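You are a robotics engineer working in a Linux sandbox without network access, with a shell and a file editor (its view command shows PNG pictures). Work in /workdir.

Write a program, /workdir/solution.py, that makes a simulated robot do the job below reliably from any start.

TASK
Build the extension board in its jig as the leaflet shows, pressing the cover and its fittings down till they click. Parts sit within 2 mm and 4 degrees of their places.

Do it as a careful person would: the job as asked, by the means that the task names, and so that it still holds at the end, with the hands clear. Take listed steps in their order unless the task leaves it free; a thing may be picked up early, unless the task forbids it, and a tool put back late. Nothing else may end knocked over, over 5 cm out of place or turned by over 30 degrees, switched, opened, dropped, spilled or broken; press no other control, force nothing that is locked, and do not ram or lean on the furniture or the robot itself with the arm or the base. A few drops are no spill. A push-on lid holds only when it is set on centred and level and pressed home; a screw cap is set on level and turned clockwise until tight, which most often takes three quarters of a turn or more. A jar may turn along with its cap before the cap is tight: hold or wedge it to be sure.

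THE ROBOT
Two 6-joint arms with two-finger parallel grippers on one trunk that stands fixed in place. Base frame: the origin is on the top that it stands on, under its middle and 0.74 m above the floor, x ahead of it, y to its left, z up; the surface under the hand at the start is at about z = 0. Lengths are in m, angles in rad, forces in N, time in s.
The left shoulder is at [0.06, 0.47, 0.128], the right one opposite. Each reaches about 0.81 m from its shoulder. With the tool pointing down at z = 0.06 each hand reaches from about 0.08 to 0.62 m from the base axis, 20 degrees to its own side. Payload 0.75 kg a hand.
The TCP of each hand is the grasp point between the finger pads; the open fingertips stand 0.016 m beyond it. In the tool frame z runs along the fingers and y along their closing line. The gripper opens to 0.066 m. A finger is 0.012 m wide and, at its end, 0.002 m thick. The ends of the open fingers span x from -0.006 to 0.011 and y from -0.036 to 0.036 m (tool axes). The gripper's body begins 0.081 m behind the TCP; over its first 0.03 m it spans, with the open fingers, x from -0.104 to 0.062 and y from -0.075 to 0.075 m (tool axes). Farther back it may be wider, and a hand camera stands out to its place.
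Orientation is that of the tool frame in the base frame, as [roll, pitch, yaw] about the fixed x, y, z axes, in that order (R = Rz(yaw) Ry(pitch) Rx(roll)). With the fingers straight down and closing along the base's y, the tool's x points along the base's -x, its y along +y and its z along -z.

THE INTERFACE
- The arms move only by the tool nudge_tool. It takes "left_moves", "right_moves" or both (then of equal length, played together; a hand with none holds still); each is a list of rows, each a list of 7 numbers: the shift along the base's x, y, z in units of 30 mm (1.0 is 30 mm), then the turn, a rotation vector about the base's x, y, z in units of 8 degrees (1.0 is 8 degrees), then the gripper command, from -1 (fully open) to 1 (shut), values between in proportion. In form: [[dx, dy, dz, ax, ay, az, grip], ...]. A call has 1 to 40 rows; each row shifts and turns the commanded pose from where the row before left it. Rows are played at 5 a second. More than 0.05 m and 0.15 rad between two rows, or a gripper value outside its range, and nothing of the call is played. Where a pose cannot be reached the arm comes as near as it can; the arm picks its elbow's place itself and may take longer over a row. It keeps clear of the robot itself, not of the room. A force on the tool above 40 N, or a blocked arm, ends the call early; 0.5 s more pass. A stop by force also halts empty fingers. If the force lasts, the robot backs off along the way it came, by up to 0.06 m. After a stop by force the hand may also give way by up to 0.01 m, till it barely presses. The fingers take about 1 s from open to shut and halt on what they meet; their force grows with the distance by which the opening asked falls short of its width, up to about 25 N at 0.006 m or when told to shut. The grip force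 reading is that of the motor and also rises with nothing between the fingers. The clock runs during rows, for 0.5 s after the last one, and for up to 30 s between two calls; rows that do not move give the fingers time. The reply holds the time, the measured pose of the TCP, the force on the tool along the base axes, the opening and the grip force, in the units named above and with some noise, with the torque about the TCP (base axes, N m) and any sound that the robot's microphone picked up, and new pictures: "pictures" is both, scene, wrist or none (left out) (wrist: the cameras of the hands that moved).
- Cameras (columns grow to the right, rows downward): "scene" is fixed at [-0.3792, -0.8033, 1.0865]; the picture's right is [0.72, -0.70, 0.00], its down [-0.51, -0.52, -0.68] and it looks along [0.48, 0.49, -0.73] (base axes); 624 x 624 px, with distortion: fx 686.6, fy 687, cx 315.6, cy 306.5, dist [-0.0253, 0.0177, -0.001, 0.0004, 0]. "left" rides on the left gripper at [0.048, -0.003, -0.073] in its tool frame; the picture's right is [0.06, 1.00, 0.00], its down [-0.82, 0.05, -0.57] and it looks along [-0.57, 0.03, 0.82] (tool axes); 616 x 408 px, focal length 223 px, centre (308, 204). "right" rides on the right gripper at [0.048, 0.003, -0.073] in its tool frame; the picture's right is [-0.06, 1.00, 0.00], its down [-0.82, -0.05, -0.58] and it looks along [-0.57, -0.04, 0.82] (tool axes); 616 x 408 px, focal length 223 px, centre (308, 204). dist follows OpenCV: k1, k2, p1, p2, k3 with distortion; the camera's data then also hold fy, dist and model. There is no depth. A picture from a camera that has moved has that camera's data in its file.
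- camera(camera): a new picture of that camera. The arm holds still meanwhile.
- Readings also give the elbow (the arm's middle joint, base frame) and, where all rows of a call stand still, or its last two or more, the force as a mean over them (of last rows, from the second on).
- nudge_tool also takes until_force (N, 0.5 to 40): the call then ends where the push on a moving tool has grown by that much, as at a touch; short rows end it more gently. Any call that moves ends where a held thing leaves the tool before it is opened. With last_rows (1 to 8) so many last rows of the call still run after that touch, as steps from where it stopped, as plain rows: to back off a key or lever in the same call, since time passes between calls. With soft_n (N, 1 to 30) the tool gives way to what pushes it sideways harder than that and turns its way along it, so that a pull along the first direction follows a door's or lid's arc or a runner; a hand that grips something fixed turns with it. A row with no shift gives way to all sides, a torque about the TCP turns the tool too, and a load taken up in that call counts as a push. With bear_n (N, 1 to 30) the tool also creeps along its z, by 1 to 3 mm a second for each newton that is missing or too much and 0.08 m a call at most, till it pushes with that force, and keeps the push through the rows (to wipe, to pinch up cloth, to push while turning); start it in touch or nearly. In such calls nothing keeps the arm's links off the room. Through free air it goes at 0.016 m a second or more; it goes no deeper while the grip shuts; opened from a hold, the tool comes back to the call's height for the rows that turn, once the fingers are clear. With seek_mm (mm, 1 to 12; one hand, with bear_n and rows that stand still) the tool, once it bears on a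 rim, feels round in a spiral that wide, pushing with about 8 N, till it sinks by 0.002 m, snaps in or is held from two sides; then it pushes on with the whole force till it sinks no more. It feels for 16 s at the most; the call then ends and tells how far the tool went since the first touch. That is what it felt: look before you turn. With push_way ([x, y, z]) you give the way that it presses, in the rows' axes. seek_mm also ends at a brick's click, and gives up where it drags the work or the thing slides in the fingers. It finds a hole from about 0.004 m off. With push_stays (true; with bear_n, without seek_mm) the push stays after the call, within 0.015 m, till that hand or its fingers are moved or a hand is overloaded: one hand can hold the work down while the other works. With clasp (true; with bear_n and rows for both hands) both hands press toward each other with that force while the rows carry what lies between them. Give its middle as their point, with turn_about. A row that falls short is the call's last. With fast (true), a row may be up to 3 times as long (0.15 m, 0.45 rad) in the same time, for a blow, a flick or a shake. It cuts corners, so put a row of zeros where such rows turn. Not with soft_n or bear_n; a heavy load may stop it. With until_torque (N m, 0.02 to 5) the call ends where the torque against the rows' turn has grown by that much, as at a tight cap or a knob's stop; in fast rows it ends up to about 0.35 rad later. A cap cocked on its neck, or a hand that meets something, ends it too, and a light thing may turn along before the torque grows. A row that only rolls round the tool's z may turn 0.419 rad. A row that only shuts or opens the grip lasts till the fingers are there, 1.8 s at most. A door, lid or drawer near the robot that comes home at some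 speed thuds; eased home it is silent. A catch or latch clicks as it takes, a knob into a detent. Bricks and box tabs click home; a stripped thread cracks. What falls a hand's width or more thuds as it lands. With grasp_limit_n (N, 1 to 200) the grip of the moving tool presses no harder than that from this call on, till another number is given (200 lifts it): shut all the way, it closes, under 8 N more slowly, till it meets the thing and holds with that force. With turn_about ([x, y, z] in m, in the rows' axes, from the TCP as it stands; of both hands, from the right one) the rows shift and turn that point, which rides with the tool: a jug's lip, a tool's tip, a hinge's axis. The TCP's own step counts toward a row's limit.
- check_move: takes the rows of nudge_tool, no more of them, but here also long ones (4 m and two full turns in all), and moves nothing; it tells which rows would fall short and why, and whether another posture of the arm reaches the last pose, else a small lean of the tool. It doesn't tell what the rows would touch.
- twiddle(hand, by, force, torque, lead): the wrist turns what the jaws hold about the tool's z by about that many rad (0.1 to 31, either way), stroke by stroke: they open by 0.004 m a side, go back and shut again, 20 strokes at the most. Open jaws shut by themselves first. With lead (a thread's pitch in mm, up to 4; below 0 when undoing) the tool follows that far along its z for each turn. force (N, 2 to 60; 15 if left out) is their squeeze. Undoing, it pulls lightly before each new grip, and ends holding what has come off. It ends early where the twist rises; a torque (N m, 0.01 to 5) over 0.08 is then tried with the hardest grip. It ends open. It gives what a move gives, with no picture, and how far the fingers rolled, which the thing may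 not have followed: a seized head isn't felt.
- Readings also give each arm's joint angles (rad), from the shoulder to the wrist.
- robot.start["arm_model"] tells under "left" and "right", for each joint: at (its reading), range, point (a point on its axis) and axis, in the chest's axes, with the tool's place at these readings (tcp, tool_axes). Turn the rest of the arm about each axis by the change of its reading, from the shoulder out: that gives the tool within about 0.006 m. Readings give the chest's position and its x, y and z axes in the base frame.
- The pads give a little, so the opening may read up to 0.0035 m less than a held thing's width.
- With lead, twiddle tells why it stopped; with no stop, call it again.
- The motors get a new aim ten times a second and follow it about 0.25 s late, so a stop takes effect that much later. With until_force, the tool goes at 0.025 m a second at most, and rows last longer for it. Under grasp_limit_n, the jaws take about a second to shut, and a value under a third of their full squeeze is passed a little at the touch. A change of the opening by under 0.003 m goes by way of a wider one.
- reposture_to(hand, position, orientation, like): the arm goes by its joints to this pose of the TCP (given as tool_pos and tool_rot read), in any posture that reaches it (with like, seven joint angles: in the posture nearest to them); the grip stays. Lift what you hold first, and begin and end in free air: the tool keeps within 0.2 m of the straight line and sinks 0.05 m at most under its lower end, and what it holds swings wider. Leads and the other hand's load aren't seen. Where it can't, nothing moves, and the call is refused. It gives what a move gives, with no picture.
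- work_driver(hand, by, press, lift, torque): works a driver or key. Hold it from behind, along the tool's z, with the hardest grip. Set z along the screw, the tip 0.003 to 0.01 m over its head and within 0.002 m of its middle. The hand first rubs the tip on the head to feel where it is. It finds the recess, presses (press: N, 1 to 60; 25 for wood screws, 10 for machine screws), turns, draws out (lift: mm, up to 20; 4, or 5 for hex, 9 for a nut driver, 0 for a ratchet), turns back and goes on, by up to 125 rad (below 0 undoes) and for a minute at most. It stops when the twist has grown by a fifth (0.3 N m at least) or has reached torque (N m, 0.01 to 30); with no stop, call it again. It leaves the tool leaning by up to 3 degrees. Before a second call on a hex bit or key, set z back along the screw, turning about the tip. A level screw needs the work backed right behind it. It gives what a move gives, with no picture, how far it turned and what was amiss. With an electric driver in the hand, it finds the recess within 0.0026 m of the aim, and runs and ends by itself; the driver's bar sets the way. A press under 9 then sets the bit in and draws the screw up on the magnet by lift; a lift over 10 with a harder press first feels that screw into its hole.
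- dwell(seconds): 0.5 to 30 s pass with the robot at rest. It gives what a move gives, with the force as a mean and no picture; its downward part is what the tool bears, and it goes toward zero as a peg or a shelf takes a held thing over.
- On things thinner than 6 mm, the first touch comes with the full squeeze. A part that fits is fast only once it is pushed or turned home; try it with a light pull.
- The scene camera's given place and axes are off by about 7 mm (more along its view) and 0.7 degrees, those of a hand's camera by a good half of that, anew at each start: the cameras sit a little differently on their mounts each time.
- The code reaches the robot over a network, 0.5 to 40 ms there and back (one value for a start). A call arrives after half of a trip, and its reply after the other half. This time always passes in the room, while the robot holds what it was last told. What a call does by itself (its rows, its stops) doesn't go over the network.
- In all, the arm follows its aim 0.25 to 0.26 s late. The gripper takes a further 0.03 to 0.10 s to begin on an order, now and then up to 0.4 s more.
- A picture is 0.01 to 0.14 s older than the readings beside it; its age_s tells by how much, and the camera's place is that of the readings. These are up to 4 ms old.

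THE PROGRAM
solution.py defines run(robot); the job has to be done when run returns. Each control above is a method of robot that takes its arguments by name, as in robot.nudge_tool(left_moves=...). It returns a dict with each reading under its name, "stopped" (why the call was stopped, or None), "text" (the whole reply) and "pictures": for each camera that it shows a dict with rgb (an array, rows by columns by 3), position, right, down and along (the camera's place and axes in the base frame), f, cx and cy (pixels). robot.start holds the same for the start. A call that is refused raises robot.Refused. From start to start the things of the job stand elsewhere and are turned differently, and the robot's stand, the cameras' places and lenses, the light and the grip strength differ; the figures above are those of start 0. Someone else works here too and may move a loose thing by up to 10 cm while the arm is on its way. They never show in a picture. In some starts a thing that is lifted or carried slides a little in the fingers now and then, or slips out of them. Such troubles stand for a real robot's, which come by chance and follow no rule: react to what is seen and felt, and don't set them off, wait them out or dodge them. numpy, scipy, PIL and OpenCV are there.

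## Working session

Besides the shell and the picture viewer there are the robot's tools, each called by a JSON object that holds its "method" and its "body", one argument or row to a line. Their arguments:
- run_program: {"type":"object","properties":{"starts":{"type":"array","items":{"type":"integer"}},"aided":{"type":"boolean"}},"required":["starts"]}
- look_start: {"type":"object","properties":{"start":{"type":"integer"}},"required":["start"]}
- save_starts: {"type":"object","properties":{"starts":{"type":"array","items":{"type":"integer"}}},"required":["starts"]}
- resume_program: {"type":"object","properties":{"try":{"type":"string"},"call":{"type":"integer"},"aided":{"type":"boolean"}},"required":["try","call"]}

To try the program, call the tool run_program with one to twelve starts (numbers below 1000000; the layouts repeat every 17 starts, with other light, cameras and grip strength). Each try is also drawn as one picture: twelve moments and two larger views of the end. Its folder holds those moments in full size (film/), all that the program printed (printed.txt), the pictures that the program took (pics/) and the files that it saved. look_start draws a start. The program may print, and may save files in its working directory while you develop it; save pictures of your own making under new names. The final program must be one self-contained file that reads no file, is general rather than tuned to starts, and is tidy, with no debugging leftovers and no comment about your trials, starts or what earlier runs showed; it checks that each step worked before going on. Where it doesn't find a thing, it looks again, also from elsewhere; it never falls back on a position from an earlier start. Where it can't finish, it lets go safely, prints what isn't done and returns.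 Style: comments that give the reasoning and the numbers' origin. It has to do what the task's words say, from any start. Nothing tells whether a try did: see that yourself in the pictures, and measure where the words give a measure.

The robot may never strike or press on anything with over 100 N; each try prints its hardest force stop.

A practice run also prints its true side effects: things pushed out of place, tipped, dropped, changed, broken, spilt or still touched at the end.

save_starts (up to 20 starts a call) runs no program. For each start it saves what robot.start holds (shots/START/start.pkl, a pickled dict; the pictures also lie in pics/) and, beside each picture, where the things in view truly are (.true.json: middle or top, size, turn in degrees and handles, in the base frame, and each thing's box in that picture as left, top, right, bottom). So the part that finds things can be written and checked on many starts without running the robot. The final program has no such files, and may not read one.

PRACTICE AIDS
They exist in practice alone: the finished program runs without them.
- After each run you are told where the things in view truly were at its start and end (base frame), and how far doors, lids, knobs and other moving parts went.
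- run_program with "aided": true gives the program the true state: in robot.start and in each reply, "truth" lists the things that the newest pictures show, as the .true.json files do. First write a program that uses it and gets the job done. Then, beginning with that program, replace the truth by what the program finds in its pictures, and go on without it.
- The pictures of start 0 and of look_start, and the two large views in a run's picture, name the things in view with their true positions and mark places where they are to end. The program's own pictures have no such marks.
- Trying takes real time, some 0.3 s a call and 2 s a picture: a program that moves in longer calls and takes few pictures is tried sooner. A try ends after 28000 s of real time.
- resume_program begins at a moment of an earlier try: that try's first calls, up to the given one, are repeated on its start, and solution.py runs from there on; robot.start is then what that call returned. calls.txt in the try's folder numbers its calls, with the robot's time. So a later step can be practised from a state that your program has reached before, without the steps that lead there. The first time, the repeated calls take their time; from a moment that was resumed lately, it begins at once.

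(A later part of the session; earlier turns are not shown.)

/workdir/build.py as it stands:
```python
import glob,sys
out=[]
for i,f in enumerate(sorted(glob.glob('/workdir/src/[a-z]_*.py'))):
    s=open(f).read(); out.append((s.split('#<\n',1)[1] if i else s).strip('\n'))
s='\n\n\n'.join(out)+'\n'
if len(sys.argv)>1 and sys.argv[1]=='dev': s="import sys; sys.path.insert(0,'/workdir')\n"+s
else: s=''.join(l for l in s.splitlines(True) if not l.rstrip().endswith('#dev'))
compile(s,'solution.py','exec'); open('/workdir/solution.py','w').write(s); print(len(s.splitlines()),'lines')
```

{"method": "run_program", "body": {
  "starts": [200,201,202,203,204,205,206,207,208,209]
}}

```text
start 200: the program ran to its end; ended at 941 s after 360 calls; force stops 0; side effects: none; picture: runs/042_start200/film.png
truly, at the start (base frame, m): white lower shell middle [0.306, 0.361, 0.011], turned -85.0 degrees; red contact strip middle [0.347, -0.258, 0.017], turned -91.0 degrees; green contact strip middle [0.38, -0.259, 0.017], turned -91.0 degrees; black contact strip middle [0.511, -0.314, 0.012], turned -83.0 degrees; terminal block middle [0.114, 0.283, 0.01], turned 24.0 degrees; blue cover middle [0.413, 0.042, 0.014], turned 99.0 degrees; socket insert middle [0.106, -0.294, 0.01], turned 104.0 degrees; socket insert middle [0.144, -0.121, 0.01], turned 175.0 degrees; socket insert middle [0.36, -0.458, 0.01], turned -172.0 degrees; socket insert middle [0.186, -0.206, 0.01], turned 150.0 degrees; switch module middle [0.161, 0.323, 0.011], turned 155.0 degrees; fuse holder middle [0.38, 0.47, 0.011], turned -70.0 degrees; pilot lens middle [0.593, 0.331, 0.01], turned 34.0 degrees; strip stand middle [0.347, -0.258, 0.006], turned -91.0 degrees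; leaflet middle [0.58, 0.025, 0.133], turned -91.0 degrees; small parts stand middle [0.405, 0.395, 0.007], turned -90.0 degrees
truly, at the end (base frame, m): white lower shell middle [0.299, 0.026, 0.021], turned -90.0 degrees; blue cover middle [0.299, 0.025, 0.036], turned -90.0 degrees; socket insert middle [0.299, 0.018, 0.049], turned -90.0 degrees; socket insert middle [0.299, -0.074, 0.049], turned -90.0 degrees; socket insert middle [0.3, 0.064, 0.049], turned -90.0 degrees; socket insert middle [0.299, -0.028, 0.049], turned -90.0 degrees; switch module middle [0.3, 0.104, 0.05], turned -90.0 degrees; fuse holder middle [0.286, 0.134, 0.052], turned -61.0 degrees; pilot lens middle [0.313, 0.134, 0.051], turned 44.0 degrees; small parts stand middle [0.405, 0.395, 0.007], turned -90.0 degrees; strip stand middle [0.344, -0.259, 0.006], turned -91.0 degrees

start 201: the program ran to its end; ended at 845 s after 361 calls; force stops 0; side effects: none; picture: runs/042_start201/film.png
truly, at the start (base frame, m): white lower shell middle [0.231, 0.391, 0.011], turned -77.0 degrees; red contact strip middle [0.423, -0.228, 0.012], turned -91.0 degrees; green contact strip middle [0.519, -0.47, 0.012], turned -102.0 degrees; black contact strip middle [0.166, -0.315, 0.012], turned 73.0 degrees; terminal block middle [0.434, 0.305, 0.01], turned 178.0 degrees; blue cover middle [0.404, 0.024, 0.014], turned -87.0 degrees; socket insert middle [0.226, 0.023, 0.01], turned -173.0 degrees; socket insert middle [0.135, -0.075, 0.01], turned 120.0 degrees; socket insert middle [0.355, -0.484, 0.01], turned -17.0 degrees; socket insert middle [0.607, -0.269, 0.01], turned -31.0 degrees; switch module middle [0.181, 0.131, 0.011], turned -66.0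 degrees; fuse holder middle [0.353, 0.482, 0.011], turned -171.0 degrees; pilot lens middle [0.161, 0.216, 0.01], turned -111.0 degrees; strip stand middle [0.33, -0.275, 0.006], turned -90.0 degrees; leaflet middle [0.586, 0.117, 0.133], turned -88.0 degrees; small parts stand middle [0.405, 0.395, 0.007], turned -90.0 degrees
truly, at the end (base frame, m): white lower shell middle [0.3, 0.027, 0.021], turned -90.0 degrees; blue cover middle [0.3, 0.026, 0.036], turned -90.0 degrees; socket insert middle [0.3, -0.027, 0.049], turned -90.0 degrees; socket insert middle [0.3, -0.073, 0.049], turned -90.0 degrees; socket insert middle [0.3, 0.019, 0.049], turned -90.0 degrees; socket insert middle [0.301, 0.065, 0.049], turned -90.0 degrees; switch module middle [0.301, 0.105, 0.05], turned -90.0 degrees; fuse holder middle [0.287, 0.135, 0.052], turned 165.0 degrees; pilot lens middle [0.314, 0.134, 0.051], turned 26.0 degrees; small parts stand middle [0.405, 0.395, 0.007], turned -90.0 degrees; strip stand middle [0.33, -0.275, 0.006], turned -90.0 degrees

start 202: the program ran to its end; ended at 894 s after 374 calls; force stops 0; side effects: none; picture: runs/042_start202/film.png
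truly, at the start (base frame, m): white lower shell middle [0.154, 0.092, 0.011], turned 79.0 degrees; red contact strip middle [0.28, -0.325, 0.017], turned -90.0 degrees; green contact strip middle [0.137, -0.314, 0.012], turned -136.0 degrees; black contact strip middle [0.412, -0.52, 0.012], turned -156.0 degrees; terminal block middle [0.409, 0.161, 0.01], turned 70.0 degrees; blue cover middle [0.378, -0.007, 0.014], turned -80.0 degrees; socket insert middle [0.379, -0.259, 0.01], turned -89.0 degrees; socket insert middle [0.455, -0.338, 0.01], turned -148.0 degrees; socket insert middle [0.282, -0.474, 0.01], turned 109.0 degrees; socket insert middle [0.547, -0.379, 0.01], turned -2.0 degrees; switch module middle [0.323, 0.488, 0.011], turned -160.0 degrees; fuse holder middle [0.349, 0.153, 0.011], turned -163.0 degrees; pilot lens middle [0.075, 0.316, 0.01], turned -32.0 degrees; small parts stand middle [0.355, 0.345, 0.007], turned -90.0 degrees; strip stand middle [0.28, -0.325, 0.006], turned -90.0 degrees
truly, at the end (base frame, m): white lower shell middle [0.25, -0.023, 0.021], turned -90.0 degrees; blue cover middle [0.25, -0.024, 0.036], turned -90.0 degrees; socket insert middle [0.251, -0.123, 0.049], turned -90.0 degrees; socket insert middle [0.251, -0.077, 0.049], turned -90.0 degrees; socket insert middle [0.25, -0.031, 0.049], turned -90.0 degrees; socket insert middle [0.25, 0.015, 0.049], turned -90.0 degrees; switch module middle [0.251, 0.055, 0.051], turned -90.0 degrees; fuse holder middle [0.237, 0.085, 0.052], turned 158.0 degrees; pilot lens middle [0.264, 0.085, 0.051], turned -59.0 degrees; small parts stand middle [0.355, 0.345, 0.007], turned -90.0 degrees; strip stand middle [0.279, -0.325, 0.006], turned -90.0 degrees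; white tray middle [0.185, 0.87, 0.013], turned -90.0 degrees

start 203: the program ran to its end; ended at 906 s after 357 calls; force stops 0; side effects: none; picture: runs/042_start203/film.png
truly, at the start (base frame, m): white lower shell middle [0.338, 0.358, 0.011], turned -91.0 degrees; red contact strip middle [0.339, -0.282, 0.017], turned -72.0 degrees; green contact strip middle [0.37, -0.271, 0.017], turned -72.0 degrees; black contact strip middle [0.308, -0.292, 0.017], turned -72.0 degrees; terminal block middle [0.592, 0.355, 0.01], turned 106.0 degrees; blue cover middle [0.446, 0.001, 0.014], turned -92.0 degrees; socket insert middle [0.145, -0.107, 0.01], turned -130.0 degrees; socket insert middle [0.553, -0.195, 0.01], turned -11.0 degrees; socket insert middle [0.606, -0.401, 0.01], turned 34.0 degrees; socket insert middle [0.284, -0.452, 0.01], turned 39.0 degrees; switch module middle [0.456, 0.347, 0.011], turned 27.0 degrees; fuse holder middle [0.384, 0.192, 0.011], turned 7.0 degrees; pilot lens middle [0.148, 0.242, 0.01], turned 136.0 degrees; leaflet middle [0.605, 0.097, 0.133], turned -89.0 degrees; strip stand middle [0.339, -0.282, 0.006], turned -72.0 degrees; small parts stand middle [0.405, 0.395, 0.007], turned -90.0 degrees
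truly, at the end (base frame, m): white lower shell middle [0.301, 0.027, 0.021], turned -90.0 degrees; blue cover middle [0.301, 0.026, 0.036], turned -90.0 degrees; socket insert middle [0.301, -0.073, 0.049], turned -90.0 degrees; socket insert middle [0.301, 0.065, 0.049], turned -90.0 degrees; socket insert middle [0.301, 0.019, 0.049], turned -90.0 degrees; socket insert middle [0.301, -0.027, 0.049], turned -90.0 degrees; switch module middle [0.301, 0.105, 0.051], turned -90.0 degrees; fuse holder middle [0.287, 0.135, 0.052], turned -61.0 degrees; pilot lens middle [0.314, 0.134, 0.053], turned -92.0 degrees; strip stand middle [0.335, -0.283, 0.006], turned -72.0 degrees

start 204: the program ran to its end; ended at 950 s after 381 calls; force stops 0; side effects: none; picture: runs/042_start204/film.png
truly, at the start (base frame, m): white lower shell middle [0.281, 0.282, 0.011], turned -90.0 degrees; red contact strip middle [0.29, -0.361, 0.017], turned -87.0 degrees; green contact strip middle [0.322, -0.359, 0.017], turned -87.0 degrees; black contact strip middle [0.214, -0.405, 0.012], turned -87.0 degrees; terminal block middle [0.113, 0.043, 0.01], turned 57.0 degrees; blue cover middle [0.371, -0.031, 0.014], turned 99.0 degrees; socket insert middle [0.413, -0.527, 0.01], turned 1.0 degrees; socket insert middle [0.033, -0.188, 0.01], turned 9.0 degrees; socket insert middle [0.436, -0.344, 0.01], turned -104.0 degrees; socket insert middle [0.568, -0.358, 0.01], turned -127.0 degrees; switch module middle [0.214, 0.3, 0.011], turned -31.0 degrees; fuse holder middle [0.408, 0.237, 0.011], turned 43.0 degrees; pilot lens middle [0.401, 0.491, 0.01], turned -99.0 degrees; leaflet middle [0.565, -0.043, 0.133], turned -90.0 degrees; strip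 stand middle [0.29, -0.361, 0.006], turned -87.0 degrees; small parts stand middle [0.355, 0.345, 0.007], turned -90.0 degrees
truly, at the end (base frame, m): white lower shell middle [0.25, -0.023, 0.021], turned -90.0 degrees; blue cover middle [0.25, -0.024, 0.036], turned -90.0 degrees; socket insert middle [0.25, -0.031, 0.049], turned -90.0 degrees; socket insert middle [0.25, -0.077, 0.049], turned -90.0 degrees; socket insert middle [0.25, -0.123, 0.049], turned -90.0 degrees; socket insert middle [0.25, 0.015, 0.049], turned -90.0 degrees; switch module middle [0.251, 0.055, 0.05], turned -90.0 degrees; fuse holder middle [0.237, 0.085, 0.052], turned -10.0 degrees; pilot lens middle [0.264, 0.085, 0.051], turned -59.0 degrees; strip stand middle [0.288, -0.361, 0.006], turned -87.0 degrees; small parts stand middle [0.355, 0.345, 0.007], turned -90.0 degrees

start 205: the program ran to its end; ended at 900 s after 376 calls; force stops 0; side effects: none; picture: runs/042_start205/film.png
truly, at the start (base frame, m): white lower shell middle [0.228, 0.229, 0.011], turned -116.0 degrees; red contact strip middle [0.316, -0.316, 0.017], turned -89.0 degrees; green contact strip middle [0.393, -0.354, 0.012], turned 93.0 degrees; black contact strip middle [0.497, -0.498, 0.012], turned 150.0 degrees; terminal block middle [0.292, 0.477, 0.01], turned 24.0 degrees; blue cover middle [0.392, -0.065, 0.014], turned -92.0 degrees; socket insert middle [0.131, -0.222, 0.01], turned -117.0 degrees; socket insert middle [0.451, -0.305, 0.01], turned -19.0 degrees; socket insert middle [0.565, -0.265, 0.01], turned 15.0 degrees; socket insert middle [0.517, -0.398, 0.01], turned -16.0 degrees; switch module middle [0.484, 0.473, 0.011], turned -37.0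 degrees; fuse holder middle [0.361, 0.17, 0.011], turned 16.0 degrees; pilot lens middle [0.484, 0.428, 0.01], turned -2.0 degrees; strip stand middle [0.316, -0.316, 0.006], turned -89.0 degrees; leaflet middle [0.569, 0.009, 0.133], turned -92.0 degrees; small parts stand middle [0.405, 0.345, 0.007], turned -90.0 degrees
truly, at the end (base frame, m): white lower shell middle [0.3, -0.023, 0.021], turned -90.0 degrees; blue cover middle [0.3, -0.024, 0.036], turned -90.0 degrees; socket insert middle [0.3, -0.123, 0.049], turned -90.0 degrees; socket insert middle [0.3, -0.077, 0.049], turned -90.0 degrees; socket insert middle [0.299, 0.015, 0.049], turned -90.0 degrees; socket insert middle [0.3, -0.031, 0.049], turned -90.0 degrees; switch module middle [0.299, 0.055, 0.05], turned -90.0 degrees; fuse holder middle [0.286, 0.085, 0.052], turned 89.0 degrees; pilot lens middle [0.313, 0.085, 0.051], turned -176.0 degrees; strip stand middle [0.315, -0.316, 0.006], turned -89.0 degrees; small parts stand middle [0.405, 0.345, 0.007], turned -90.0 degrees

start 206: the program ran to its end; ended at 888 s after 356 calls; force stops 0; side effects: none; picture: runs/042_start206/film.png
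truly, at the start (base frame, m): white lower shell middle [0.222, 0.299, 0.011], turned -101.0 degrees; red contact strip middle [0.371, -0.49, 0.012], turned -21.0 degrees; green contact strip middle [0.363, -0.275, 0.017], turned -90.0 degrees; black contact strip middle [0.085, -0.266, 0.012], turned 75.0 degrees; terminal block middle [0.201, 0.082, 0.01], turned 115.0 degrees; blue cover middle [0.435, -0.025, 0.014], turned -96.0 degrees; socket insert middle [0.094, -0.072, 0.01], turned 169.0 degrees; socket insert middle [0.425, -0.224, 0.01], turned 89.0 degrees; socket insert middle [0.61, -0.306, 0.01], turned 98.0 degrees; socket insert middle [0.555, -0.24, 0.01], turned -107.0 degrees; switch module middle [0.512, 0.389, 0.011], turned 26.0 degrees; fuse holder middle [0.365, 0.176, 0.011], turned 136.0 degrees; pilot lens middle [0.343, 0.264, 0.01], turned 51.0 degrees; strip stand middle [0.33, -0.275, 0.006], turned -90.0 degrees; leaflet middle [0.617, 0.042, 0.133], turned -89.0 degrees; small parts stand middle [0.405, 0.395, 0.007], turned -90.0 degrees
truly, at the end (base frame, m): white lower shell middle [0.3, 0.026, 0.021], turned -90.0 degrees; blue cover middle [0.3, 0.025, 0.036], turned -90.0 degrees; socket insert middle [0.3, 0.064, 0.049], turned -90.0 degrees; socket insert middle [0.301, -0.074, 0.049], turned -90.0 degrees; socket insert middle [0.3, -0.028, 0.049], turned -90.0 degrees; socket insert middle [0.3, 0.018, 0.049], turned -90.0 degrees; switch module middle [0.301, 0.104, 0.052], turned -90.0 degrees; fuse holder middle [0.287, 0.134, 0.052], turned 95.0 degrees; pilot lens middle [0.314, 0.134, 0.051], turned 157.0 degrees; small parts stand middle [0.405, 0.395, 0.007], turned -90.0 degrees; strip stand middle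 [0.328, -0.275, 0.006], turned -90.0 degrees

start 207: the program ran to its end; ended at 966 s after 396 calls; force stops 0; side effects: none; picture: runs/042_start207/film.png
truly, at the start (base frame, m): white lower shell middle [0.333, 0.354, 0.011], turned -88.0 degrees; red contact strip middle [0.33, -0.275, 0.017], turned -90.0 degrees; green contact strip middle [0.363, -0.275, 0.017], turned -90.0 degrees; black contact strip middle [0.129, -0.244, 0.012], turned 106.0 degrees; terminal block middle [0.127, 0.169, 0.01], turned 163.0 degrees; blue cover middle [0.411, -0.019, 0.014], turned 96.0 degrees; socket insert middle [0.588, -0.245, 0.01], turned -81.0 degrees; socket insert middle [0.323, -0.439, 0.01], turned 41.0 degrees; socket insert middle [0.361, -0.522, 0.01], turned 166.0 degrees; socket insert middle [0.583, -0.335, 0.01], turned 47.0 degrees; switch module middle [0.401, 0.23, 0.011], turned 166.0 degrees; fuse holder middle [0.173, 0.264, 0.011], turned -30.0 degrees; pilot lens middle [0.408, 0.328, 0.01], turned 3.0 degrees; strip stand middle [0.33, -0.275, 0.006], turned -90.0 degrees; leaflet middle [0.621, 0.138, 0.133], turned -90.0 degrees; small parts stand middle [0.405, 0.395, 0.007], turned -90.0 degrees
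truly, at the end (base frame, m): white lower shell middle [0.301, 0.027, 0.021], turned -90.0 degrees; blue cover middle [0.301, 0.026, 0.036], turned -90.0 degrees; socket insert middle [0.301, 0.065, 0.049], turned -90.0 degrees; socket insert middle [0.301, -0.027, 0.049], turned -90.0 degrees; socket insert middle [0.301, -0.073, 0.049], turned -90.0 degrees; socket insert middle [0.301, 0.019, 0.049], turned -90.0 degrees; switch module middle [0.301, 0.105, 0.051], turned -90.0 degrees; fuse holder middle [0.287, 0.135, 0.052], turned -10.0 degrees; pilot lens middle [0.314, 0.135, 0.051], turned 163.0 degrees; small parts stand middle [0.405, 0.395, 0.007], turned -90.0 degrees; strip stand middle [0.327, -0.275, 0.006], turned -90.0 degrees

start 208: the program ran to its end; ended at 852 s after 356 calls; force stops 0; side effects: none; picture: runs/042_start208/film.png
truly, at the start (base frame, m): white lower shell middle [0.155, 0.265, 0.011], turned -115.0 degrees; red contact strip middle [0.168, -0.335, 0.012], turned -130.0 degrees; green contact strip middle [0.303, -0.547, 0.012], turned -174.0 degrees; black contact strip middle [0.473, -0.174, 0.012], turned 98.0 degrees; terminal block middle [0.288, 0.138, 0.01], turned 163.0 degrees; blue cover middle [0.407, -0.067, 0.014], turned -92.0 degrees; socket insert middle [0.178, -0.13, 0.01], turned 94.0 degrees; socket insert middle [0.521, -0.36, 0.01], turned 37.0 degrees; socket insert middle [0.471, -0.579, 0.01], turned -73.0 degrees; socket insert middle [0.601, -0.423, 0.01], turned -172.0 degrees; switch module middle [0.477, 0.327, 0.011], turned -57.0 degrees; fuse holder middle [0.337, 0.171, 0.011], turned 70.0 degrees; pilot lens middle [0.237, -0.012, 0.01], turned 112.0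 degrees; strip stand middle [0.33, -0.375, 0.006], turned -90.0 degrees; small parts stand middle [0.405, 0.295, 0.007], turned -90.0 degrees; leaflet middle [0.613, -0.038, 0.133], turned -92.0 degrees
truly, at the end (base frame, m): white lower shell middle [0.301, -0.073, 0.021], turned -90.0 degrees; blue cover middle [0.301, -0.074, 0.036], turned -90.0 degrees; socket insert middle [0.301, -0.127, 0.049], turned -90.0 degrees; socket insert middle [0.301, -0.081, 0.049], turned -90.0 degrees; socket insert middle [0.3, -0.173, 0.049], turned -90.0 degrees; socket insert middle [0.301, -0.035, 0.049], turned -91.0 degrees; switch module middle [0.301, 0.005, 0.05], turned -90.0 degrees; fuse holder middle [0.287, 0.035, 0.052], turned 19.0 degrees; pilot lens middle [0.314, 0.035, 0.051], turned 177.0 degrees; strip stand middle [0.33, -0.375, 0.006], turned -90.0 degrees

start 209: the program ran to its end; ended at 922 s after 374 calls; force stops 0; side effects: none; picture: runs/042_start209/film.png
truly, at the start (base frame, m): white lower shell middle [0.331, 0.301, 0.011], turned -93.0 degrees; red contact strip middle [0.134, -0.303, 0.012], turned 90.0 degrees; green contact strip middle [0.363, -0.375, 0.017], turned -90.0 degrees; black contact strip middle [0.421, -0.517, 0.012], turned 180.0 degrees; terminal block middle [0.519, 0.222, 0.01], turned -2.0 degrees; blue cover middle [0.429, -0.076, 0.014], turned 86.0 degrees; socket insert middle [0.545, -0.38, 0.01], turned 5.0 degrees; socket insert middle [0.434, -0.278, 0.01], turned -86.0 degrees; socket insert middle [0.451, -0.382, 0.01], turned 62.0 degrees; socket insert middle [0.506, -0.564, 0.01], turned -86.0 degrees; switch module middle [0.199, 0.234, 0.011], turned -130.0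 degrees; fuse holder middle [0.207, 0.136, 0.011], turned -52.0 degrees; strip stand middle [0.33, -0.375, 0.006], turned -90.0 degrees; leaflet middle [0.601, -0.04, 0.133], turned -87.0 degrees; small parts stand middle [0.405, 0.295, 0.007], turned -90.0 degrees
truly, at the end (base frame, m): white lower shell middle [0.3, -0.074, 0.021], turned -90.0 degrees; blue cover middle [0.3, -0.076, 0.036], turned -90.0 degrees; socket insert middle [0.3, -0.037, 0.049], turned -91.0 degrees; socket insert middle [0.3, -0.175, 0.049], turned -90.0 degrees; socket insert middle [0.3, -0.129, 0.049], turned -90.0 degrees; socket insert middle [0.3, -0.083, 0.049], turned -90.0 degrees; switch module middle [0.301, 0.004, 0.051], turned -90.0 degrees; fuse holder middle [0.287, 0.033, 0.052], turned 158.0 degrees; pilot lens middle [0.314, 0.033, 0.051], turned -119.0 degrees; strip stand middle [0.33, -0.375, 0.006], turned -90.0 degrees; small parts stand middle [0.405, 0.295, 0.007], turned -90.0 degrees; white tray middle [0.235, 0.82, 0.013], turned -90.0 degrees
```

```bash
cd /workdir && ls runs/042_start203 runs/042_start203/film; cat runs/042_start20*/printed.txt; tail -50 runs/042_start203/calls.txt | cut -c1-260
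```

```text
runs/042_start203:
calls.txt
film
film.png
pics
printed.txt
solution.py

runs/042_start203/film:
00_0s.png
01_26s.png
02_79s.png
03_111s.png
04_160s.png
05_202s.png
06_282s.png
07_353s.png
08_496s.png
09_631s.png
10_821s.png
11_906s.png
308 801.8 s nudge_tool
309 803.5 s nudge_tool
310 804.8 s nudge_tool
311 805.9 s nudge_tool
312 807.1 s nudge_tool
313 808.2 s nudge_tool
314 809.1 s nudge_tool
315 810.6 s nudge_tool
316 814.0 s nudge_tool
317 816.8 s nudge_tool
318 819.4 s nudge_tool
319 821.3 s nudge_tool
320 823.2 s nudge_tool
321 825.0 s nudge_tool
322 826.7 s nudge_tool
323 832.2 s nudge_tool
324 833.9 s nudge_tool
325 836.4 s nudge_tool
326 838.5 s nudge_tool
327 840.7 s nudge_tool
328 842.8 s nudge_tool
329 844.5 s nudge_tool
330 845.8 s nudge_tool
331 848.0 s nudge_tool
332 849.5 s nudge_tool
333 857.8 s nudge_tool
334 860.8 s nudge_tool
335 863.9 s nudge_tool
336 865.8 s nudge_tool
337 867.5 s nudge_tool
338 869.2 s nudge_tool
339 871.0 s nudge_tool
340 874.9 s nudge_tool
341 876.6 s nudge_tool
342 879.2 s nudge_tool
343 881.0 s nudge_tool
344 882.3 s nudge_tool
345 883.6 s nudge_tool
346 885.1 s nudge_tool
347 887.3 s nudge_tool
348 889.4 s nudge_tool
349 891.2 s nudge_tool
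350 892.3 s nudge_tool
351 893.2 s nudge_tool
352 894.1 s nudge_tool
353 895.0 s nudge_tool
354 896.2 s nudge_tool
355 897.1 s nudge_tool
356 898.7 s nudge_tool
357 906.3 s nudge_tool
```

View /workdir/runs/042_start203/film.png

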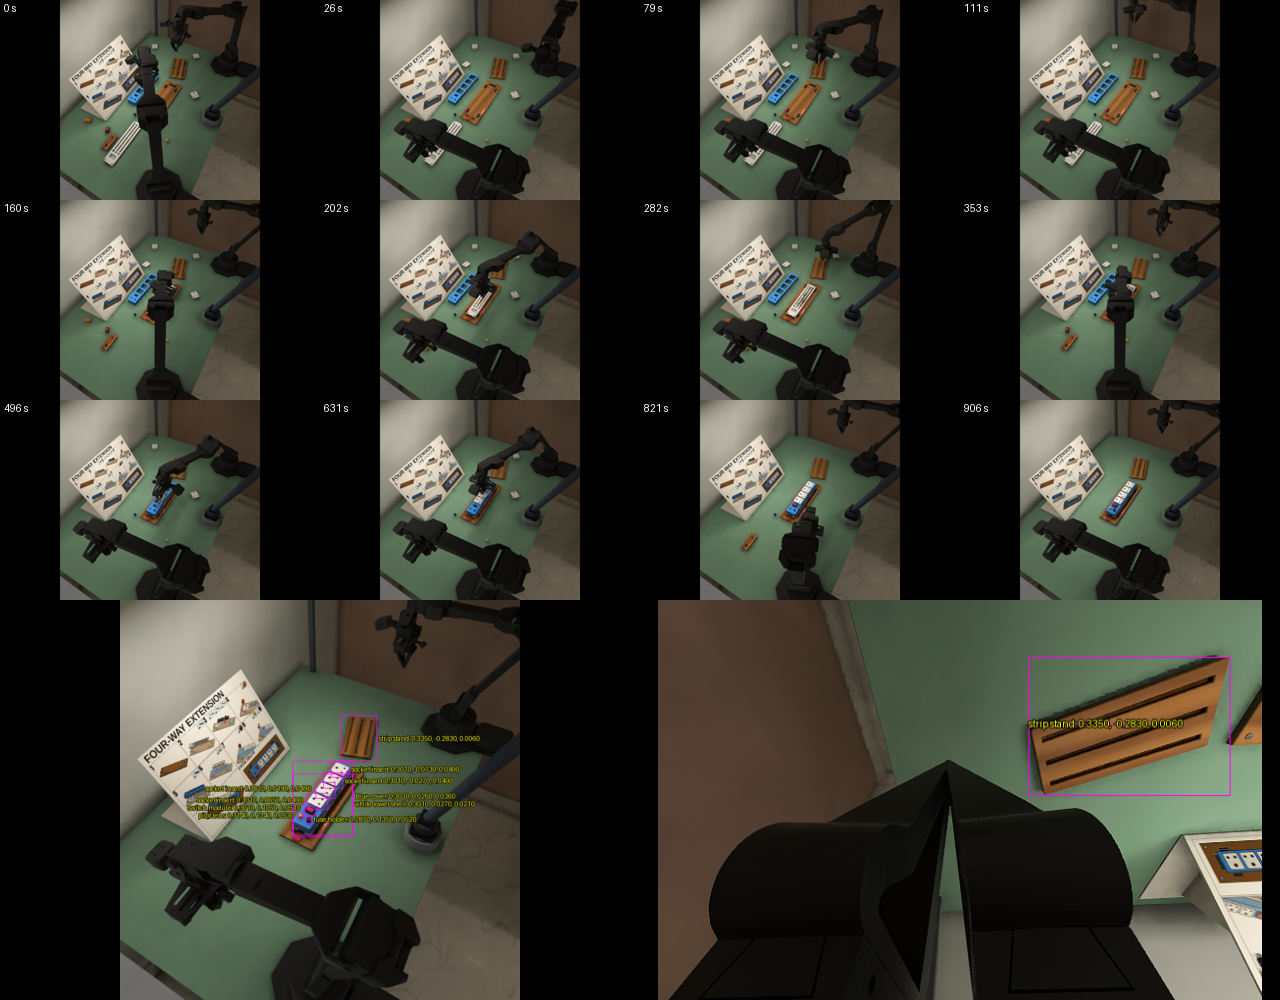

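```bash
cd /workdir && python build.py dev
```

```text
2350 lines
```

{"method": "run_program", "body": {
  "starts": [203],
  "aided": true
}}

```text
start 203: the program ran to its end; ended at 890 s after 347 calls; force stops 0; side effects: none; picture: runs/043_start203/film.png
truly, at the start (base frame, m): white lower shell middle [0.338, 0.358, 0.011], turned -91.0 degrees; red contact strip middle [0.339, -0.282, 0.017], turned -72.0 degrees; green contact strip middle [0.37, -0.271, 0.017], turned -72.0 degrees; black contact strip middle [0.308, -0.292, 0.017], turned -72.0 degrees; terminal block middle [0.592, 0.355, 0.01], turned 106.0 degrees; blue cover middle [0.446, 0.001, 0.014], turned -92.0 degrees; socket insert middle [0.145, -0.107, 0.01], turned -130.0 degrees; socket insert middle [0.553, -0.195, 0.01], turned -11.0 degrees; socket insert middle [0.606, -0.401, 0.01], turned 34.0 degrees; socket insert middle [0.284, -0.452, 0.01], turned 39.0 degrees; switch module middle [0.456, 0.347, 0.011], turned 27.0 degrees; fuse holder middle [0.384, 0.192, 0.011], turned 7.0 degrees; pilot lens middle [0.148, 0.242, 0.01], turned 136.0 degrees; leaflet middle [0.605, 0.097, 0.133], turned -89.0 degrees; strip stand middle [0.339, -0.282, 0.006], turned -72.0 degrees; small parts stand middle [0.405, 0.395, 0.007], turned -90.0 degrees
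truly, at the end (base frame, m): white lower shell middle [0.3, 0.027, 0.021], turned -90.0 degrees; blue cover middle [0.3, 0.025, 0.036], turned -90.0 degrees; socket insert middle [0.3, -0.074, 0.049], turned -90.0 degrees; socket insert middle [0.3, 0.064, 0.049], turned -90.0 degrees; socket insert middle [0.3, 0.018, 0.049], turned -90.0 degrees; socket insert middle [0.3, -0.028, 0.049], turned -90.0 degrees; switch module middle [0.301, 0.104, 0.05], turned -90.0 degrees; fuse holder middle [0.287, 0.134, 0.052], turned -62.0 degrees; pilot lens middle [0.314, 0.135, 0.051], turned -89.0 degrees; strip stand middle [0.334, -0.284, 0.006], turned -72.0 degrees
```

```bash
cd /workdir && ls runs/042_start203/pics | tail -50 | tr '\n' ' '; sed -n 282,312p runs/042_start203/calls.txt | tr '\n' ';'; echo; grep -n "pilot lens" runs/043_start203/trace.txt | tail -5; tail -75 runs/043_start203/trace.txt | grep -v "fit \|reject" | cut -c1-170
```

```text
307_right.json 307_right.png 308_right.json 308_right.png 313_right.json 313_right.png 314_right.json 314_right.png 315_right.json 315_right.png 325_right.json 325_right.png 335_left.json 335_left.png 336_left.json 336_left.png 337_left.json 337_left.png 342_left.json 342_left.png 343_left.json 343_left.png 345_left.json 345_left.png 354_left.json 354_left.png 364_left.json 364_left.png 365_left.json 365_left.png 371_left.json 371_left.png 372_left.json 372_left.png 373_left.json 373_left.png 381_left.json 381_left.png 382_left.json 382_left.png 383_left.json 383_left.png 389_left.json 389_left.png 390_left.json 390_left.png 391_left.json 391_left.png 396_left.json 396_left.png 282 745.8 s nudge_tool;283 746.9 s nudge_tool;284 748.0 s nudge_tool;285 749.0 s nudge_tool;286 750.5 s nudge_tool;287 755.8 s nudge_tool;288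 759.6 s nudge_tool;289 762.6 s nudge_tool;290 764.9 s nudge_tool;291 767.3 s nudge_tool;292 769.3 s nudge_tool;293 771.0 s nudge_tool;294 772.7 s nudge_tool;295 774.4 s nudge_tool;296 779.5 s nudge_tool;297 781.6 s nudge_tool;298 784.2 s nudge_tool;299 786.4 s nudge_tool;300 788.5 s nudge_tool;301 790.2 s nudge_tool;302 791.7 s nudge_tool;303 793.0 s nudge_tool;304 794.2 s nudge_tool;305 795.5 s nudge_tool;306 797.0 s nudge_tool;307 799.7 s nudge_tool;308 801.8 s nudge_tool;309 803.5 s nudge_tool;310 804.8 s nudge_tool;311 805.9 s nudge_tool;312 807.1 s nudge_tool;
529:302 fit pilot lens 0 0.76 0.53 41 3.38 [150.6 243.0 0.0]
530:302 fit pilot lens 1 0.48 0.35 52 2.54 [154.9 229.6 6.0]
531:302 reject pilot lens 2 0.44 0.22 51 1.59 [150.8 238.4 20.7]
532:302 plan pilot lens left -0.39 28 [149.9 239.9 0.0] [2.0 3.5 -24.5 -0.0 -0.0 -120.0] [316.6 134.2 41.1]
550:314 seat pilot lens 0.57 0.60 36 [0.4 0.9 3.3] [0.1 -0.1 1.6 -0.2 -0.1 -0.0] [0.3 -0.8 3.2 -1.1 0.1 0.8]
301 reg 0.52 581 [-0.8 1.0 -0.1 0.2 0.1 0.1]
301 board 0.54 410 [-0.4 0.3 -0.0 0.1 -0.0 -0.1]
301 plan pilot lens left -0.39 28 [149.6 240.2 0.0] [2.0 3.5 -24.5 -0.0 -0.0 -120.0] [316.6 134.2 41.1]
302 plan pilot lens left -0.39 28 [149.9 239.9 0.0] [2.0 3.5 -24.5 -0.0 -0.0 -120.0] [316.6 134.2 41.1]
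303 home [0.8 0.3 -0.1] 0.09
306 grasp 10.60 [0.1 0.1 0.9 -0.2 -0.0 0.2] [-2.9 2.1 -0.3 -0.0 0.0 0.0]
307 hand 0.67 0.71 22 [0.2 -0.3 -0.0 0.0 -0.1 -0.0] [0.1 -0.3 -0.1 0.1 -1.2 0.0] 10.60
307 truth [-2.0 1.6 0.1 -0.0 0.0 0.3]
308 hand 0.43 0.47 21 [0.4 -0.4 0.1 0.0 -0.2 -0.0] [-0.1 -0.4 1.2 0.0 -1.2 -0.0] 10.60
308 truth [-2.9 1.2 -0.2 -0.0 0.0 0.4]
308 reg 0.55 713 [0.4 0.7 0.0 -0.3 -0.1 0.0]
308 board 0.51 452 [-0.4 0.3 0.2 -0.1 0.0 -0.0]
309 hand 0.53 0.56 22 [0.3 -0.4 0.0 -0.0 -0.1 -0.0] [0.4 -0.3 -0.6 0.0 -0.2 0.0] 10.60
309 truth [-2.6 1.2 -0.5 -0.0 1.0 0.3]
309 reg 0.55 734 [0.2 0.6 0.1 -0.3 -0.1 -0.0]
309 board 0.52 478 [-0.4 0.2 0.3 -0.1 0.0 0.0]
310 home [-0.1 0.2 -0.2] 0.16
310 over [0.3 0.0 12.7 0.0 -0.2 0.1]
312 in [0.3 0.4 2.0 -0.2 -0.2 0.2] () [-2.4 1.6 -0.5 -0.0 1.0 0.5]
314 reg 0.57 748 [0.4 0.1 0.3 -0.4 -0.0 -0.1]
314 board 0.55 486 [-0.4 0.1 0.2 -0.1 0.0 -0.0]
314 seat pilot lens 0.57 0.60 36 [0.4 0.9 3.3] [0.1 -0.1 1.6 -0.2 -0.1 -0.0] [0.3 -0.8 3.2 -1.1 0.1 0.8]
314 truth [-2.8 0.8 1.3 -0.0 0.0 0.4]
316 home [-0.5 0.1 0.1] 0.22
319 press 3 [0.7 0.7 1.9] ()
320 press 7 [0.2 0.6 0.8] (snap)
322 == fuse holder 830.00
322 plan fuse holder left 0.86 30 [386.4 191.1 0.0] [-2.0 -3.5 -24.5 0.0 0.0 60.0] [289.7 133.2 41.6]
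323 reg 0.54 602 [0.8 -0.3 -0.0 -0.1 -0.0 0.1]
323 board 0.55 457 [-0.2 0.1 -0.1 0.0 -0.0 0.1]
323 plan fuse holder left -0.15 30 [386.2 190.6 0.0] [-2.0 -3.5 -24.5 0.0 0.0 60.0] [288.9 132.5 40.8]
324 plan fuse holder left -0.15 30 [386.2 190.4 0.0] [-2.0 -3.5 -24.5 0.0 0.0 60.0] [288.9 132.5 40.8]
325 home [1.9 0.8 2.5] 0.15
326 home [-0.4 -0.2 0.2] 0.12
329 grasp 12.90 [1.0 -0.5 0.9 0.4 0.0 -0.1] [-3.2 1.6 0.6 -0.0 1.0 0.0]
330 hand 0.55 0.54 30 [0.0 0.3 -0.0 -0.0 -0.1 -0.1] [0.2 0.3 -0.6 -0.0 -1.1 -0.0] 12.90
330 truth [-2.8 0.7 0.7 -0.0 1.0 0.3]
331 hand 0.54 0.59 30 [-0.0 0.0 -0.1 -0.0 0.2 -0.0] [0.3 0.1 -0.7 -0.1 0.4 -0.1] 12.90
331 truth [-1.9 1.0 0.8 -0.0 2.0 0.3]
331 reg 0.59 1138 [0.2 0.6 0.2 0.0 -0.1 0.1]
331 board 0.60 811 [-0.3 0.3 0.1 0.2 0.1 -0.1]
332 hand 0.55 0.57 30 [0.2 0.2 -0.3 -0.0 0.3 -0.0] [0.5 0.2 -0.9 -0.1 0.4 -0.0] 12.90
332 truth [-2.8 1.8 0.4 -0.0 2.0 0.4]
332 reg 0.57 1146 [0.2 0.6 0.1 0.2 -0.0 0.1]
332 board 0.57 821 [-0.3 0.4 0.1 0.1 0.1 -0.1]
333 home [0.6 0.3 -0.2] 0.18
334 home [-0.0 0.4 0.3] 0.16
334 over [0.2 0.3 12.2 -0.2 0.2 -0.0]
336 in [-0.1 0.0 2.8 -0.2 0.2 -0.1] () [-2.9 0.8 0.7 -0.0 1.0 0.6]
338 reg 0.60 1169 [0.4 0.3 0.3 0.5 -0.0 0.2]
338 board 0.58 831 [-0.4 0.4 0.1 0.0 0.0 -0.0]
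338 seat fuse holder 0.62 0.63 42 [0.4 0.3 1.1] [-0.2 0.0 0.8 0.1 0.0 0.0] [-0.4 0.2 1.0 0.5 0.5 -0.8]
338 truth [-2.2 0.9 1.3 -0.0 0.0 0.4]
340 home [0.4 0.1 -0.1] 0.08
343 press 3 [-0.2 0.6 1.9] ()
344 press 7 [0.0 0.3 1.0] (snap)
346 == end 881.90
347 end 77.50
```

```bash
cd /workdir && cat > solution.py <<'EOF'
def run(robot):
    r = robot.start
    print('heard', r.get('heard'), '|', r['text'][:300].replace('\n', ' '))
    r = robot.camera(camera='scene')
    print([t for t in r.get('truth') or [] if t['name'] in ('pilot lens', 'fuse holder', 'switch module', 'blue cover')])
    r = robot.camera(camera='left')
    print([t for t in r.get('truth') or [] if t['name'] in ('pilot lens', 'fuse holder', 'switch module', 'blue cover')])
EOF
python - <<'EOF'
import cv2, numpy as np
ims=[cv2.imread(f'/workdir/runs/042_start203/pics/{n}_left.png') for n in (365,371,372,373,390,396)]
ims=[cv2.resize(i[20:300,130:490],None,fx=1.45,fy=1.45,interpolation=cv2.INTER_CUBIC) for i in ims]
cv2.imwrite('/workdir/v/a.png',np.vstack([np.hstack(ims[:3]),np.hstack(ims[3:])]))
EOF
```

```text
(no output)
```

{"method": "resume_program", "body": {
  "try": "042_start203",
  "call": 315,
  "aided": true
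}}

```text
start 203: the program ran to its end; ended at 811 s after 2 calls; force stops 0; side effects: none; picture: runs/044_start203/film.png
truly, at the start (base frame, m): white lower shell middle [0.338, 0.358, 0.011], turned -91.0 degrees; red contact strip middle [0.339, -0.282, 0.017], turned -72.0 degrees; green contact strip middle [0.37, -0.271, 0.017], turned -72.0 degrees; black contact strip middle [0.308, -0.292, 0.017], turned -72.0 degrees; terminal block middle [0.592, 0.355, 0.01], turned 106.0 degrees; blue cover middle [0.446, 0.001, 0.014], turned -92.0 degrees; socket insert middle [0.145, -0.107, 0.01], turned -130.0 degrees; socket insert middle [0.553, -0.195, 0.01], turned -11.0 degrees; socket insert middle [0.606, -0.401, 0.01], turned 34.0 degrees; socket insert middle [0.284, -0.452, 0.01], turned 39.0 degrees; switch module middle [0.456, 0.347, 0.011], turned 27.0 degrees; fuse holder middle [0.384, 0.192, 0.011], turned 7.0 degrees; pilot lens middle [0.148, 0.242, 0.01], turned 136.0 degrees; leaflet middle [0.605, 0.097, 0.133], turned -89.0 degrees; strip stand middle [0.339, -0.282, 0.006], turned -72.0 degrees; small parts stand middle [0.405, 0.395, 0.007], turned -90.0 degrees
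truly, at the end (base frame, m): white lower shell middle [0.301, 0.027, 0.021], turned -90.0 degrees; blue cover middle [0.301, 0.025, 0.036], turned -90.0 degrees; socket insert middle [0.301, -0.074, 0.049], turned -90.0 degrees; socket insert middle [0.301, 0.064, 0.049], turned -90.0 degrees; socket insert middle [0.301, 0.018, 0.049], turned -90.0 degrees; socket insert middle [0.301, -0.028, 0.049], turned -90.0 degrees; switch module middle [0.301, 0.104, 0.051], turned -90.0 degrees; fuse holder middle [0.384, 0.192, 0.011], turned 7.0 degrees; pilot lens middle [0.148, 0.242, 0.01], turned 136.0 degrees; strip stand middle [0.335, -0.283, 0.006], turned -72.0 degrees; leaflet middle [0.605, 0.097, 0.133], turned -89.0 degrees; small parts stand middle [0.405, 0.395, 0.007], turned -90.0 degrees
heard None | time: 810.6 left_tool_pos: [0.304, 0.1018, 0.1088] left_tool_rot: [3.115, -0.029, 1.581] left_contact_force: [0.0, -0.8, -3.5] left_torque: [-0.06, -0.13, 0.07] left_finger_gap: 0.0 left_grasp_force: 22.3 left_joint angles: [1.004, 0.339, 0.0, 1.513, -0.04, 1.302, -0.546] left_elbow: [0.1439, 0.339,
[{'name': 'blue cover', 'centre': [0.301, 0.025, 0.036], 'size': [0.262, 0.058, 0.028], 'yaw': -90.0, 'tilt': 0, 'foot_top_z': [0.022, 0.05]}, {'name': 'switch module', 'centre': [0.301, 0.104, 0.051], 'size': [0.019, 0.028, 0.022], 'yaw': -90.0, 'tilt': 2, 'foot_top_z': [0.039, 0.063]}, {'name': 'fuse holder', 'centre': [0.384, 0.192, 0.011], 'size': [0.014, 0.014, 0.021], 'yaw': 7.0, 'tilt': 0, 'foot_top_z': [0.0, 0.021]}, {'name': 'pilot lens', 'centre': [0.148, 0.242, 0.01], 'size': [0.012, 0.012, 0.02], 'yaw': 136.0, 'tilt': 0, 'foot_top_z': [0.0, 0.021]}]
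[{'name': 'blue cover', 'centre': [0.301, 0.025, 0.036], 'size': [0.262, 0.058, 0.028], 'yaw': -90.0, 'tilt': 0, 'foot_top_z': [0.022, 0.05]}, {'name': 'switch module', 'centre': [0.301, 0.104, 0.051], 'size': [0.019, 0.028, 0.022], 'yaw': -90.0, 'tilt': 2, 'foot_top_z': [0.039, 0.063]}, {'name': 'fuse holder', 'centre': [0.384, 0.192, 0.011], 'size': [0.014, 0.014, 0.021], 'yaw': 7.0, 'tilt': 0, 'foot_top_z': [0.0, 0.021]}, {'name': 'pilot lens', 'centre': [0.148, 0.242, 0.01], 'size': [0.012, 0.012, 0.02], 'yaw': 136.0, 'tilt': 0, 'foot_top_z': [0.0, 0.021]}]
```

View /workdir/v/a.png

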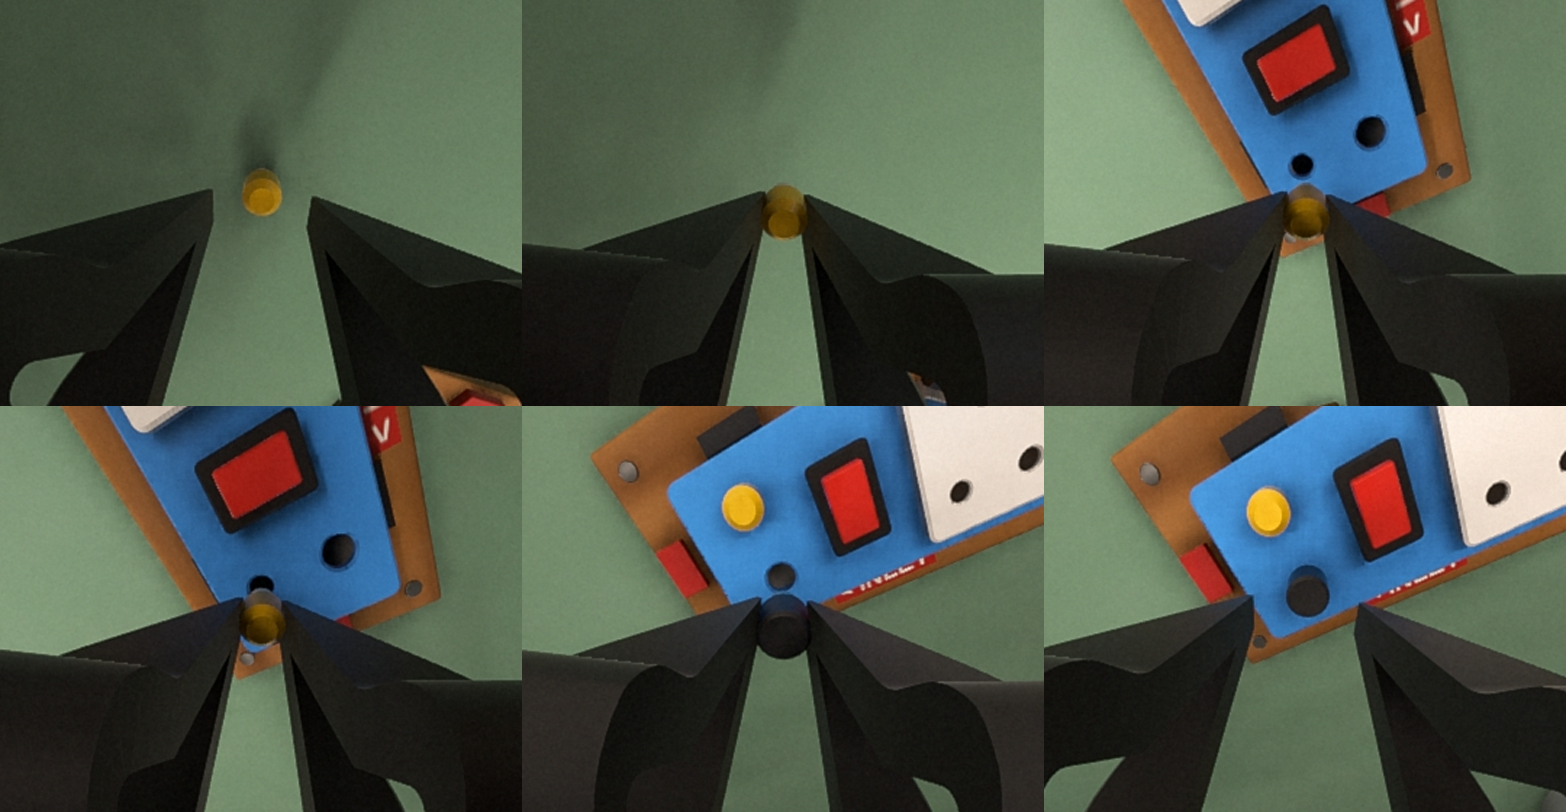

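```bash
cd /workdir && cat > solution.py <<'EOF'
def run(robot):
    r = robot.start
    print('heard', r.get('heard'), '|', r['stopped'], r['left_tool_pos'], r['left_contact_force'], r['left_finger_gap'], r['text'][-200:].replace('\n', ' '))
    r = robot.camera(camera='left')
    print([t for t in r.get('truth') or [] if t['name'] in ('pilot lens',)])
EOF
```

```text
(no output)
```

{"method": "resume_program", "body": {
  "try": "042_start203",
  "call": 329,
  "aided": true
}}

```text
start 203: the program ran to its end; ended at 845 s after 1 calls; force stops 0; side effects: eb lens is still touched; picture: runs/045_start203/film.png
truly, at the start (base frame, m): white lower shell middle [0.338, 0.358, 0.011], turned -91.0 degrees; red contact strip middle [0.339, -0.282, 0.017], turned -72.0 degrees; green contact strip middle [0.37, -0.271, 0.017], turned -72.0 degrees; black contact strip middle [0.308, -0.292, 0.017], turned -72.0 degrees; terminal block middle [0.592, 0.355, 0.01], turned 106.0 degrees; blue cover middle [0.446, 0.001, 0.014], turned -92.0 degrees; socket insert middle [0.145, -0.107, 0.01], turned -130.0 degrees; socket insert middle [0.553, -0.195, 0.01], turned -11.0 degrees; socket insert middle [0.606, -0.401, 0.01], turned 34.0 degrees; socket insert middle [0.284, -0.452, 0.01], turned 39.0 degrees; switch module middle [0.456, 0.347, 0.011], turned 27.0 degrees; fuse holder middle [0.384, 0.192, 0.011], turned 7.0 degrees; pilot lens middle [0.148, 0.242, 0.01], turned 136.0 degrees; leaflet middle [0.605, 0.097, 0.133], turned -89.0 degrees; strip stand middle [0.339, -0.282, 0.006], turned -72.0 degrees; small parts stand middle [0.405, 0.395, 0.007], turned -90.0 degrees
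truly, at the end (base frame, m): white lower shell middle [0.301, 0.027, 0.021], turned -90.0 degrees; blue cover middle [0.301, 0.025, 0.036], turned -90.0 degrees; socket insert middle [0.301, -0.074, 0.049], turned -90.0 degrees; socket insert middle [0.301, 0.064, 0.049], turned -90.0 degrees; socket insert middle [0.301, 0.018, 0.049], turned -90.0 degrees; socket insert middle [0.301, -0.028, 0.049], turned -90.0 degrees; switch module middle [0.301, 0.104, 0.051], turned -90.0 degrees; fuse holder middle [0.384, 0.192, 0.011], turned 7.0 degrees; pilot lens middle [0.314, 0.135, 0.057], turned -92.0 degrees; small parts stand middle [0.405, 0.395, 0.007], turned -90.0 degrees; strip stand middle [0.335, -0.283, 0.006], turned -72.0 degrees; leaflet middle [0.605, 0.097, 0.133], turned -89.0 degrees
heard None | None [0.3194, 0.1401, 0.0697] [1.2, -2.9, 3.8] 0.0109 elbow: [-0.0089, -0.4647, 0.4261] left joints allow a turn about the tool's z of: [5.061, -1.047] chest position: [-0.0001, -0.0, 0.128] chest axes: [[1.0, 0.0, 0.0], [0.0, 1.0, 0.0], [0.0, 0.0, 1.0]]
[{'name': 'pilot lens', 'centre': [0.314, 0.135, 0.057], 'size': [0.012, 0.012, 0.02], 'yaw': -92.0, 'tilt': 1, 'foot_top_z': [0.047, 0.068]}]
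```

{"method": "resume_program", "body": {
  "try": "042_start203",
  "call": 330,
  "aided": true
}}

```text
start 203: the program ran to its end; ended at 846 s after 1 calls; force stops 0; side effects: eb lens is still touched; picture: runs/046_start203/film.png
truly, at the start (base frame, m): white lower shell middle [0.338, 0.358, 0.011], turned -91.0 degrees; red contact strip middle [0.339, -0.282, 0.017], turned -72.0 degrees; green contact strip middle [0.37, -0.271, 0.017], turned -72.0 degrees; black contact strip middle [0.308, -0.292, 0.017], turned -72.0 degrees; terminal block middle [0.592, 0.355, 0.01], turned 106.0 degrees; blue cover middle [0.446, 0.001, 0.014], turned -92.0 degrees; socket insert middle [0.145, -0.107, 0.01], turned -130.0 degrees; socket insert middle [0.553, -0.195, 0.01], turned -11.0 degrees; socket insert middle [0.606, -0.401, 0.01], turned 34.0 degrees; socket insert middle [0.284, -0.452, 0.01], turned 39.0 degrees; switch module middle [0.456, 0.347, 0.011], turned 27.0 degrees; fuse holder middle [0.384, 0.192, 0.011], turned 7.0 degrees; pilot lens middle [0.148, 0.242, 0.01], turned 136.0 degrees; leaflet middle [0.605, 0.097, 0.133], turned -89.0 degrees; strip stand middle [0.339, -0.282, 0.006], turned -72.0 degrees; small parts stand middle [0.405, 0.395, 0.007], turned -90.0 degrees
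truly, at the end (base frame, m): white lower shell middle [0.301, 0.027, 0.021], turned -90.0 degrees; blue cover middle [0.301, 0.025, 0.036], turned -90.0 degrees; socket insert middle [0.301, -0.074, 0.049], turned -90.0 degrees; socket insert middle [0.301, 0.064, 0.049], turned -90.0 degrees; socket insert middle [0.301, 0.018, 0.049], turned -90.0 degrees; socket insert middle [0.301, -0.028, 0.049], turned -90.0 degrees; switch module middle [0.301, 0.104, 0.051], turned -90.0 degrees; fuse holder middle [0.384, 0.192, 0.011], turned 7.0 degrees; pilot lens middle [0.314, 0.135, 0.053], turned -92.0 degrees; small parts stand middle [0.405, 0.395, 0.007], turned -90.0 degrees; strip stand middle [0.335, -0.283, 0.006], turned -72.0 degrees; leaflet middle [0.605, 0.097, 0.133], turned -89.0 degrees
heard None | None [0.3192, 0.1402, 0.0648] [1.7, -3.4, 5.0] 0.0109 elbow: [-0.0089, -0.4647, 0.4261] left joints allow a turn about the tool's z of: [5.061, -1.047] chest position: [-0.0001, -0.0, 0.128] chest axes: [[1.0, 0.0, 0.0], [0.0, 1.0, 0.0], [0.0, 0.0, 1.0]]
[{'name': 'pilot lens', 'centre': [0.314, 0.135, 0.053], 'size': [0.012, 0.012, 0.02], 'yaw': -92.0, 'tilt': 1, 'foot_top_z': [0.042, 0.063]}]
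```

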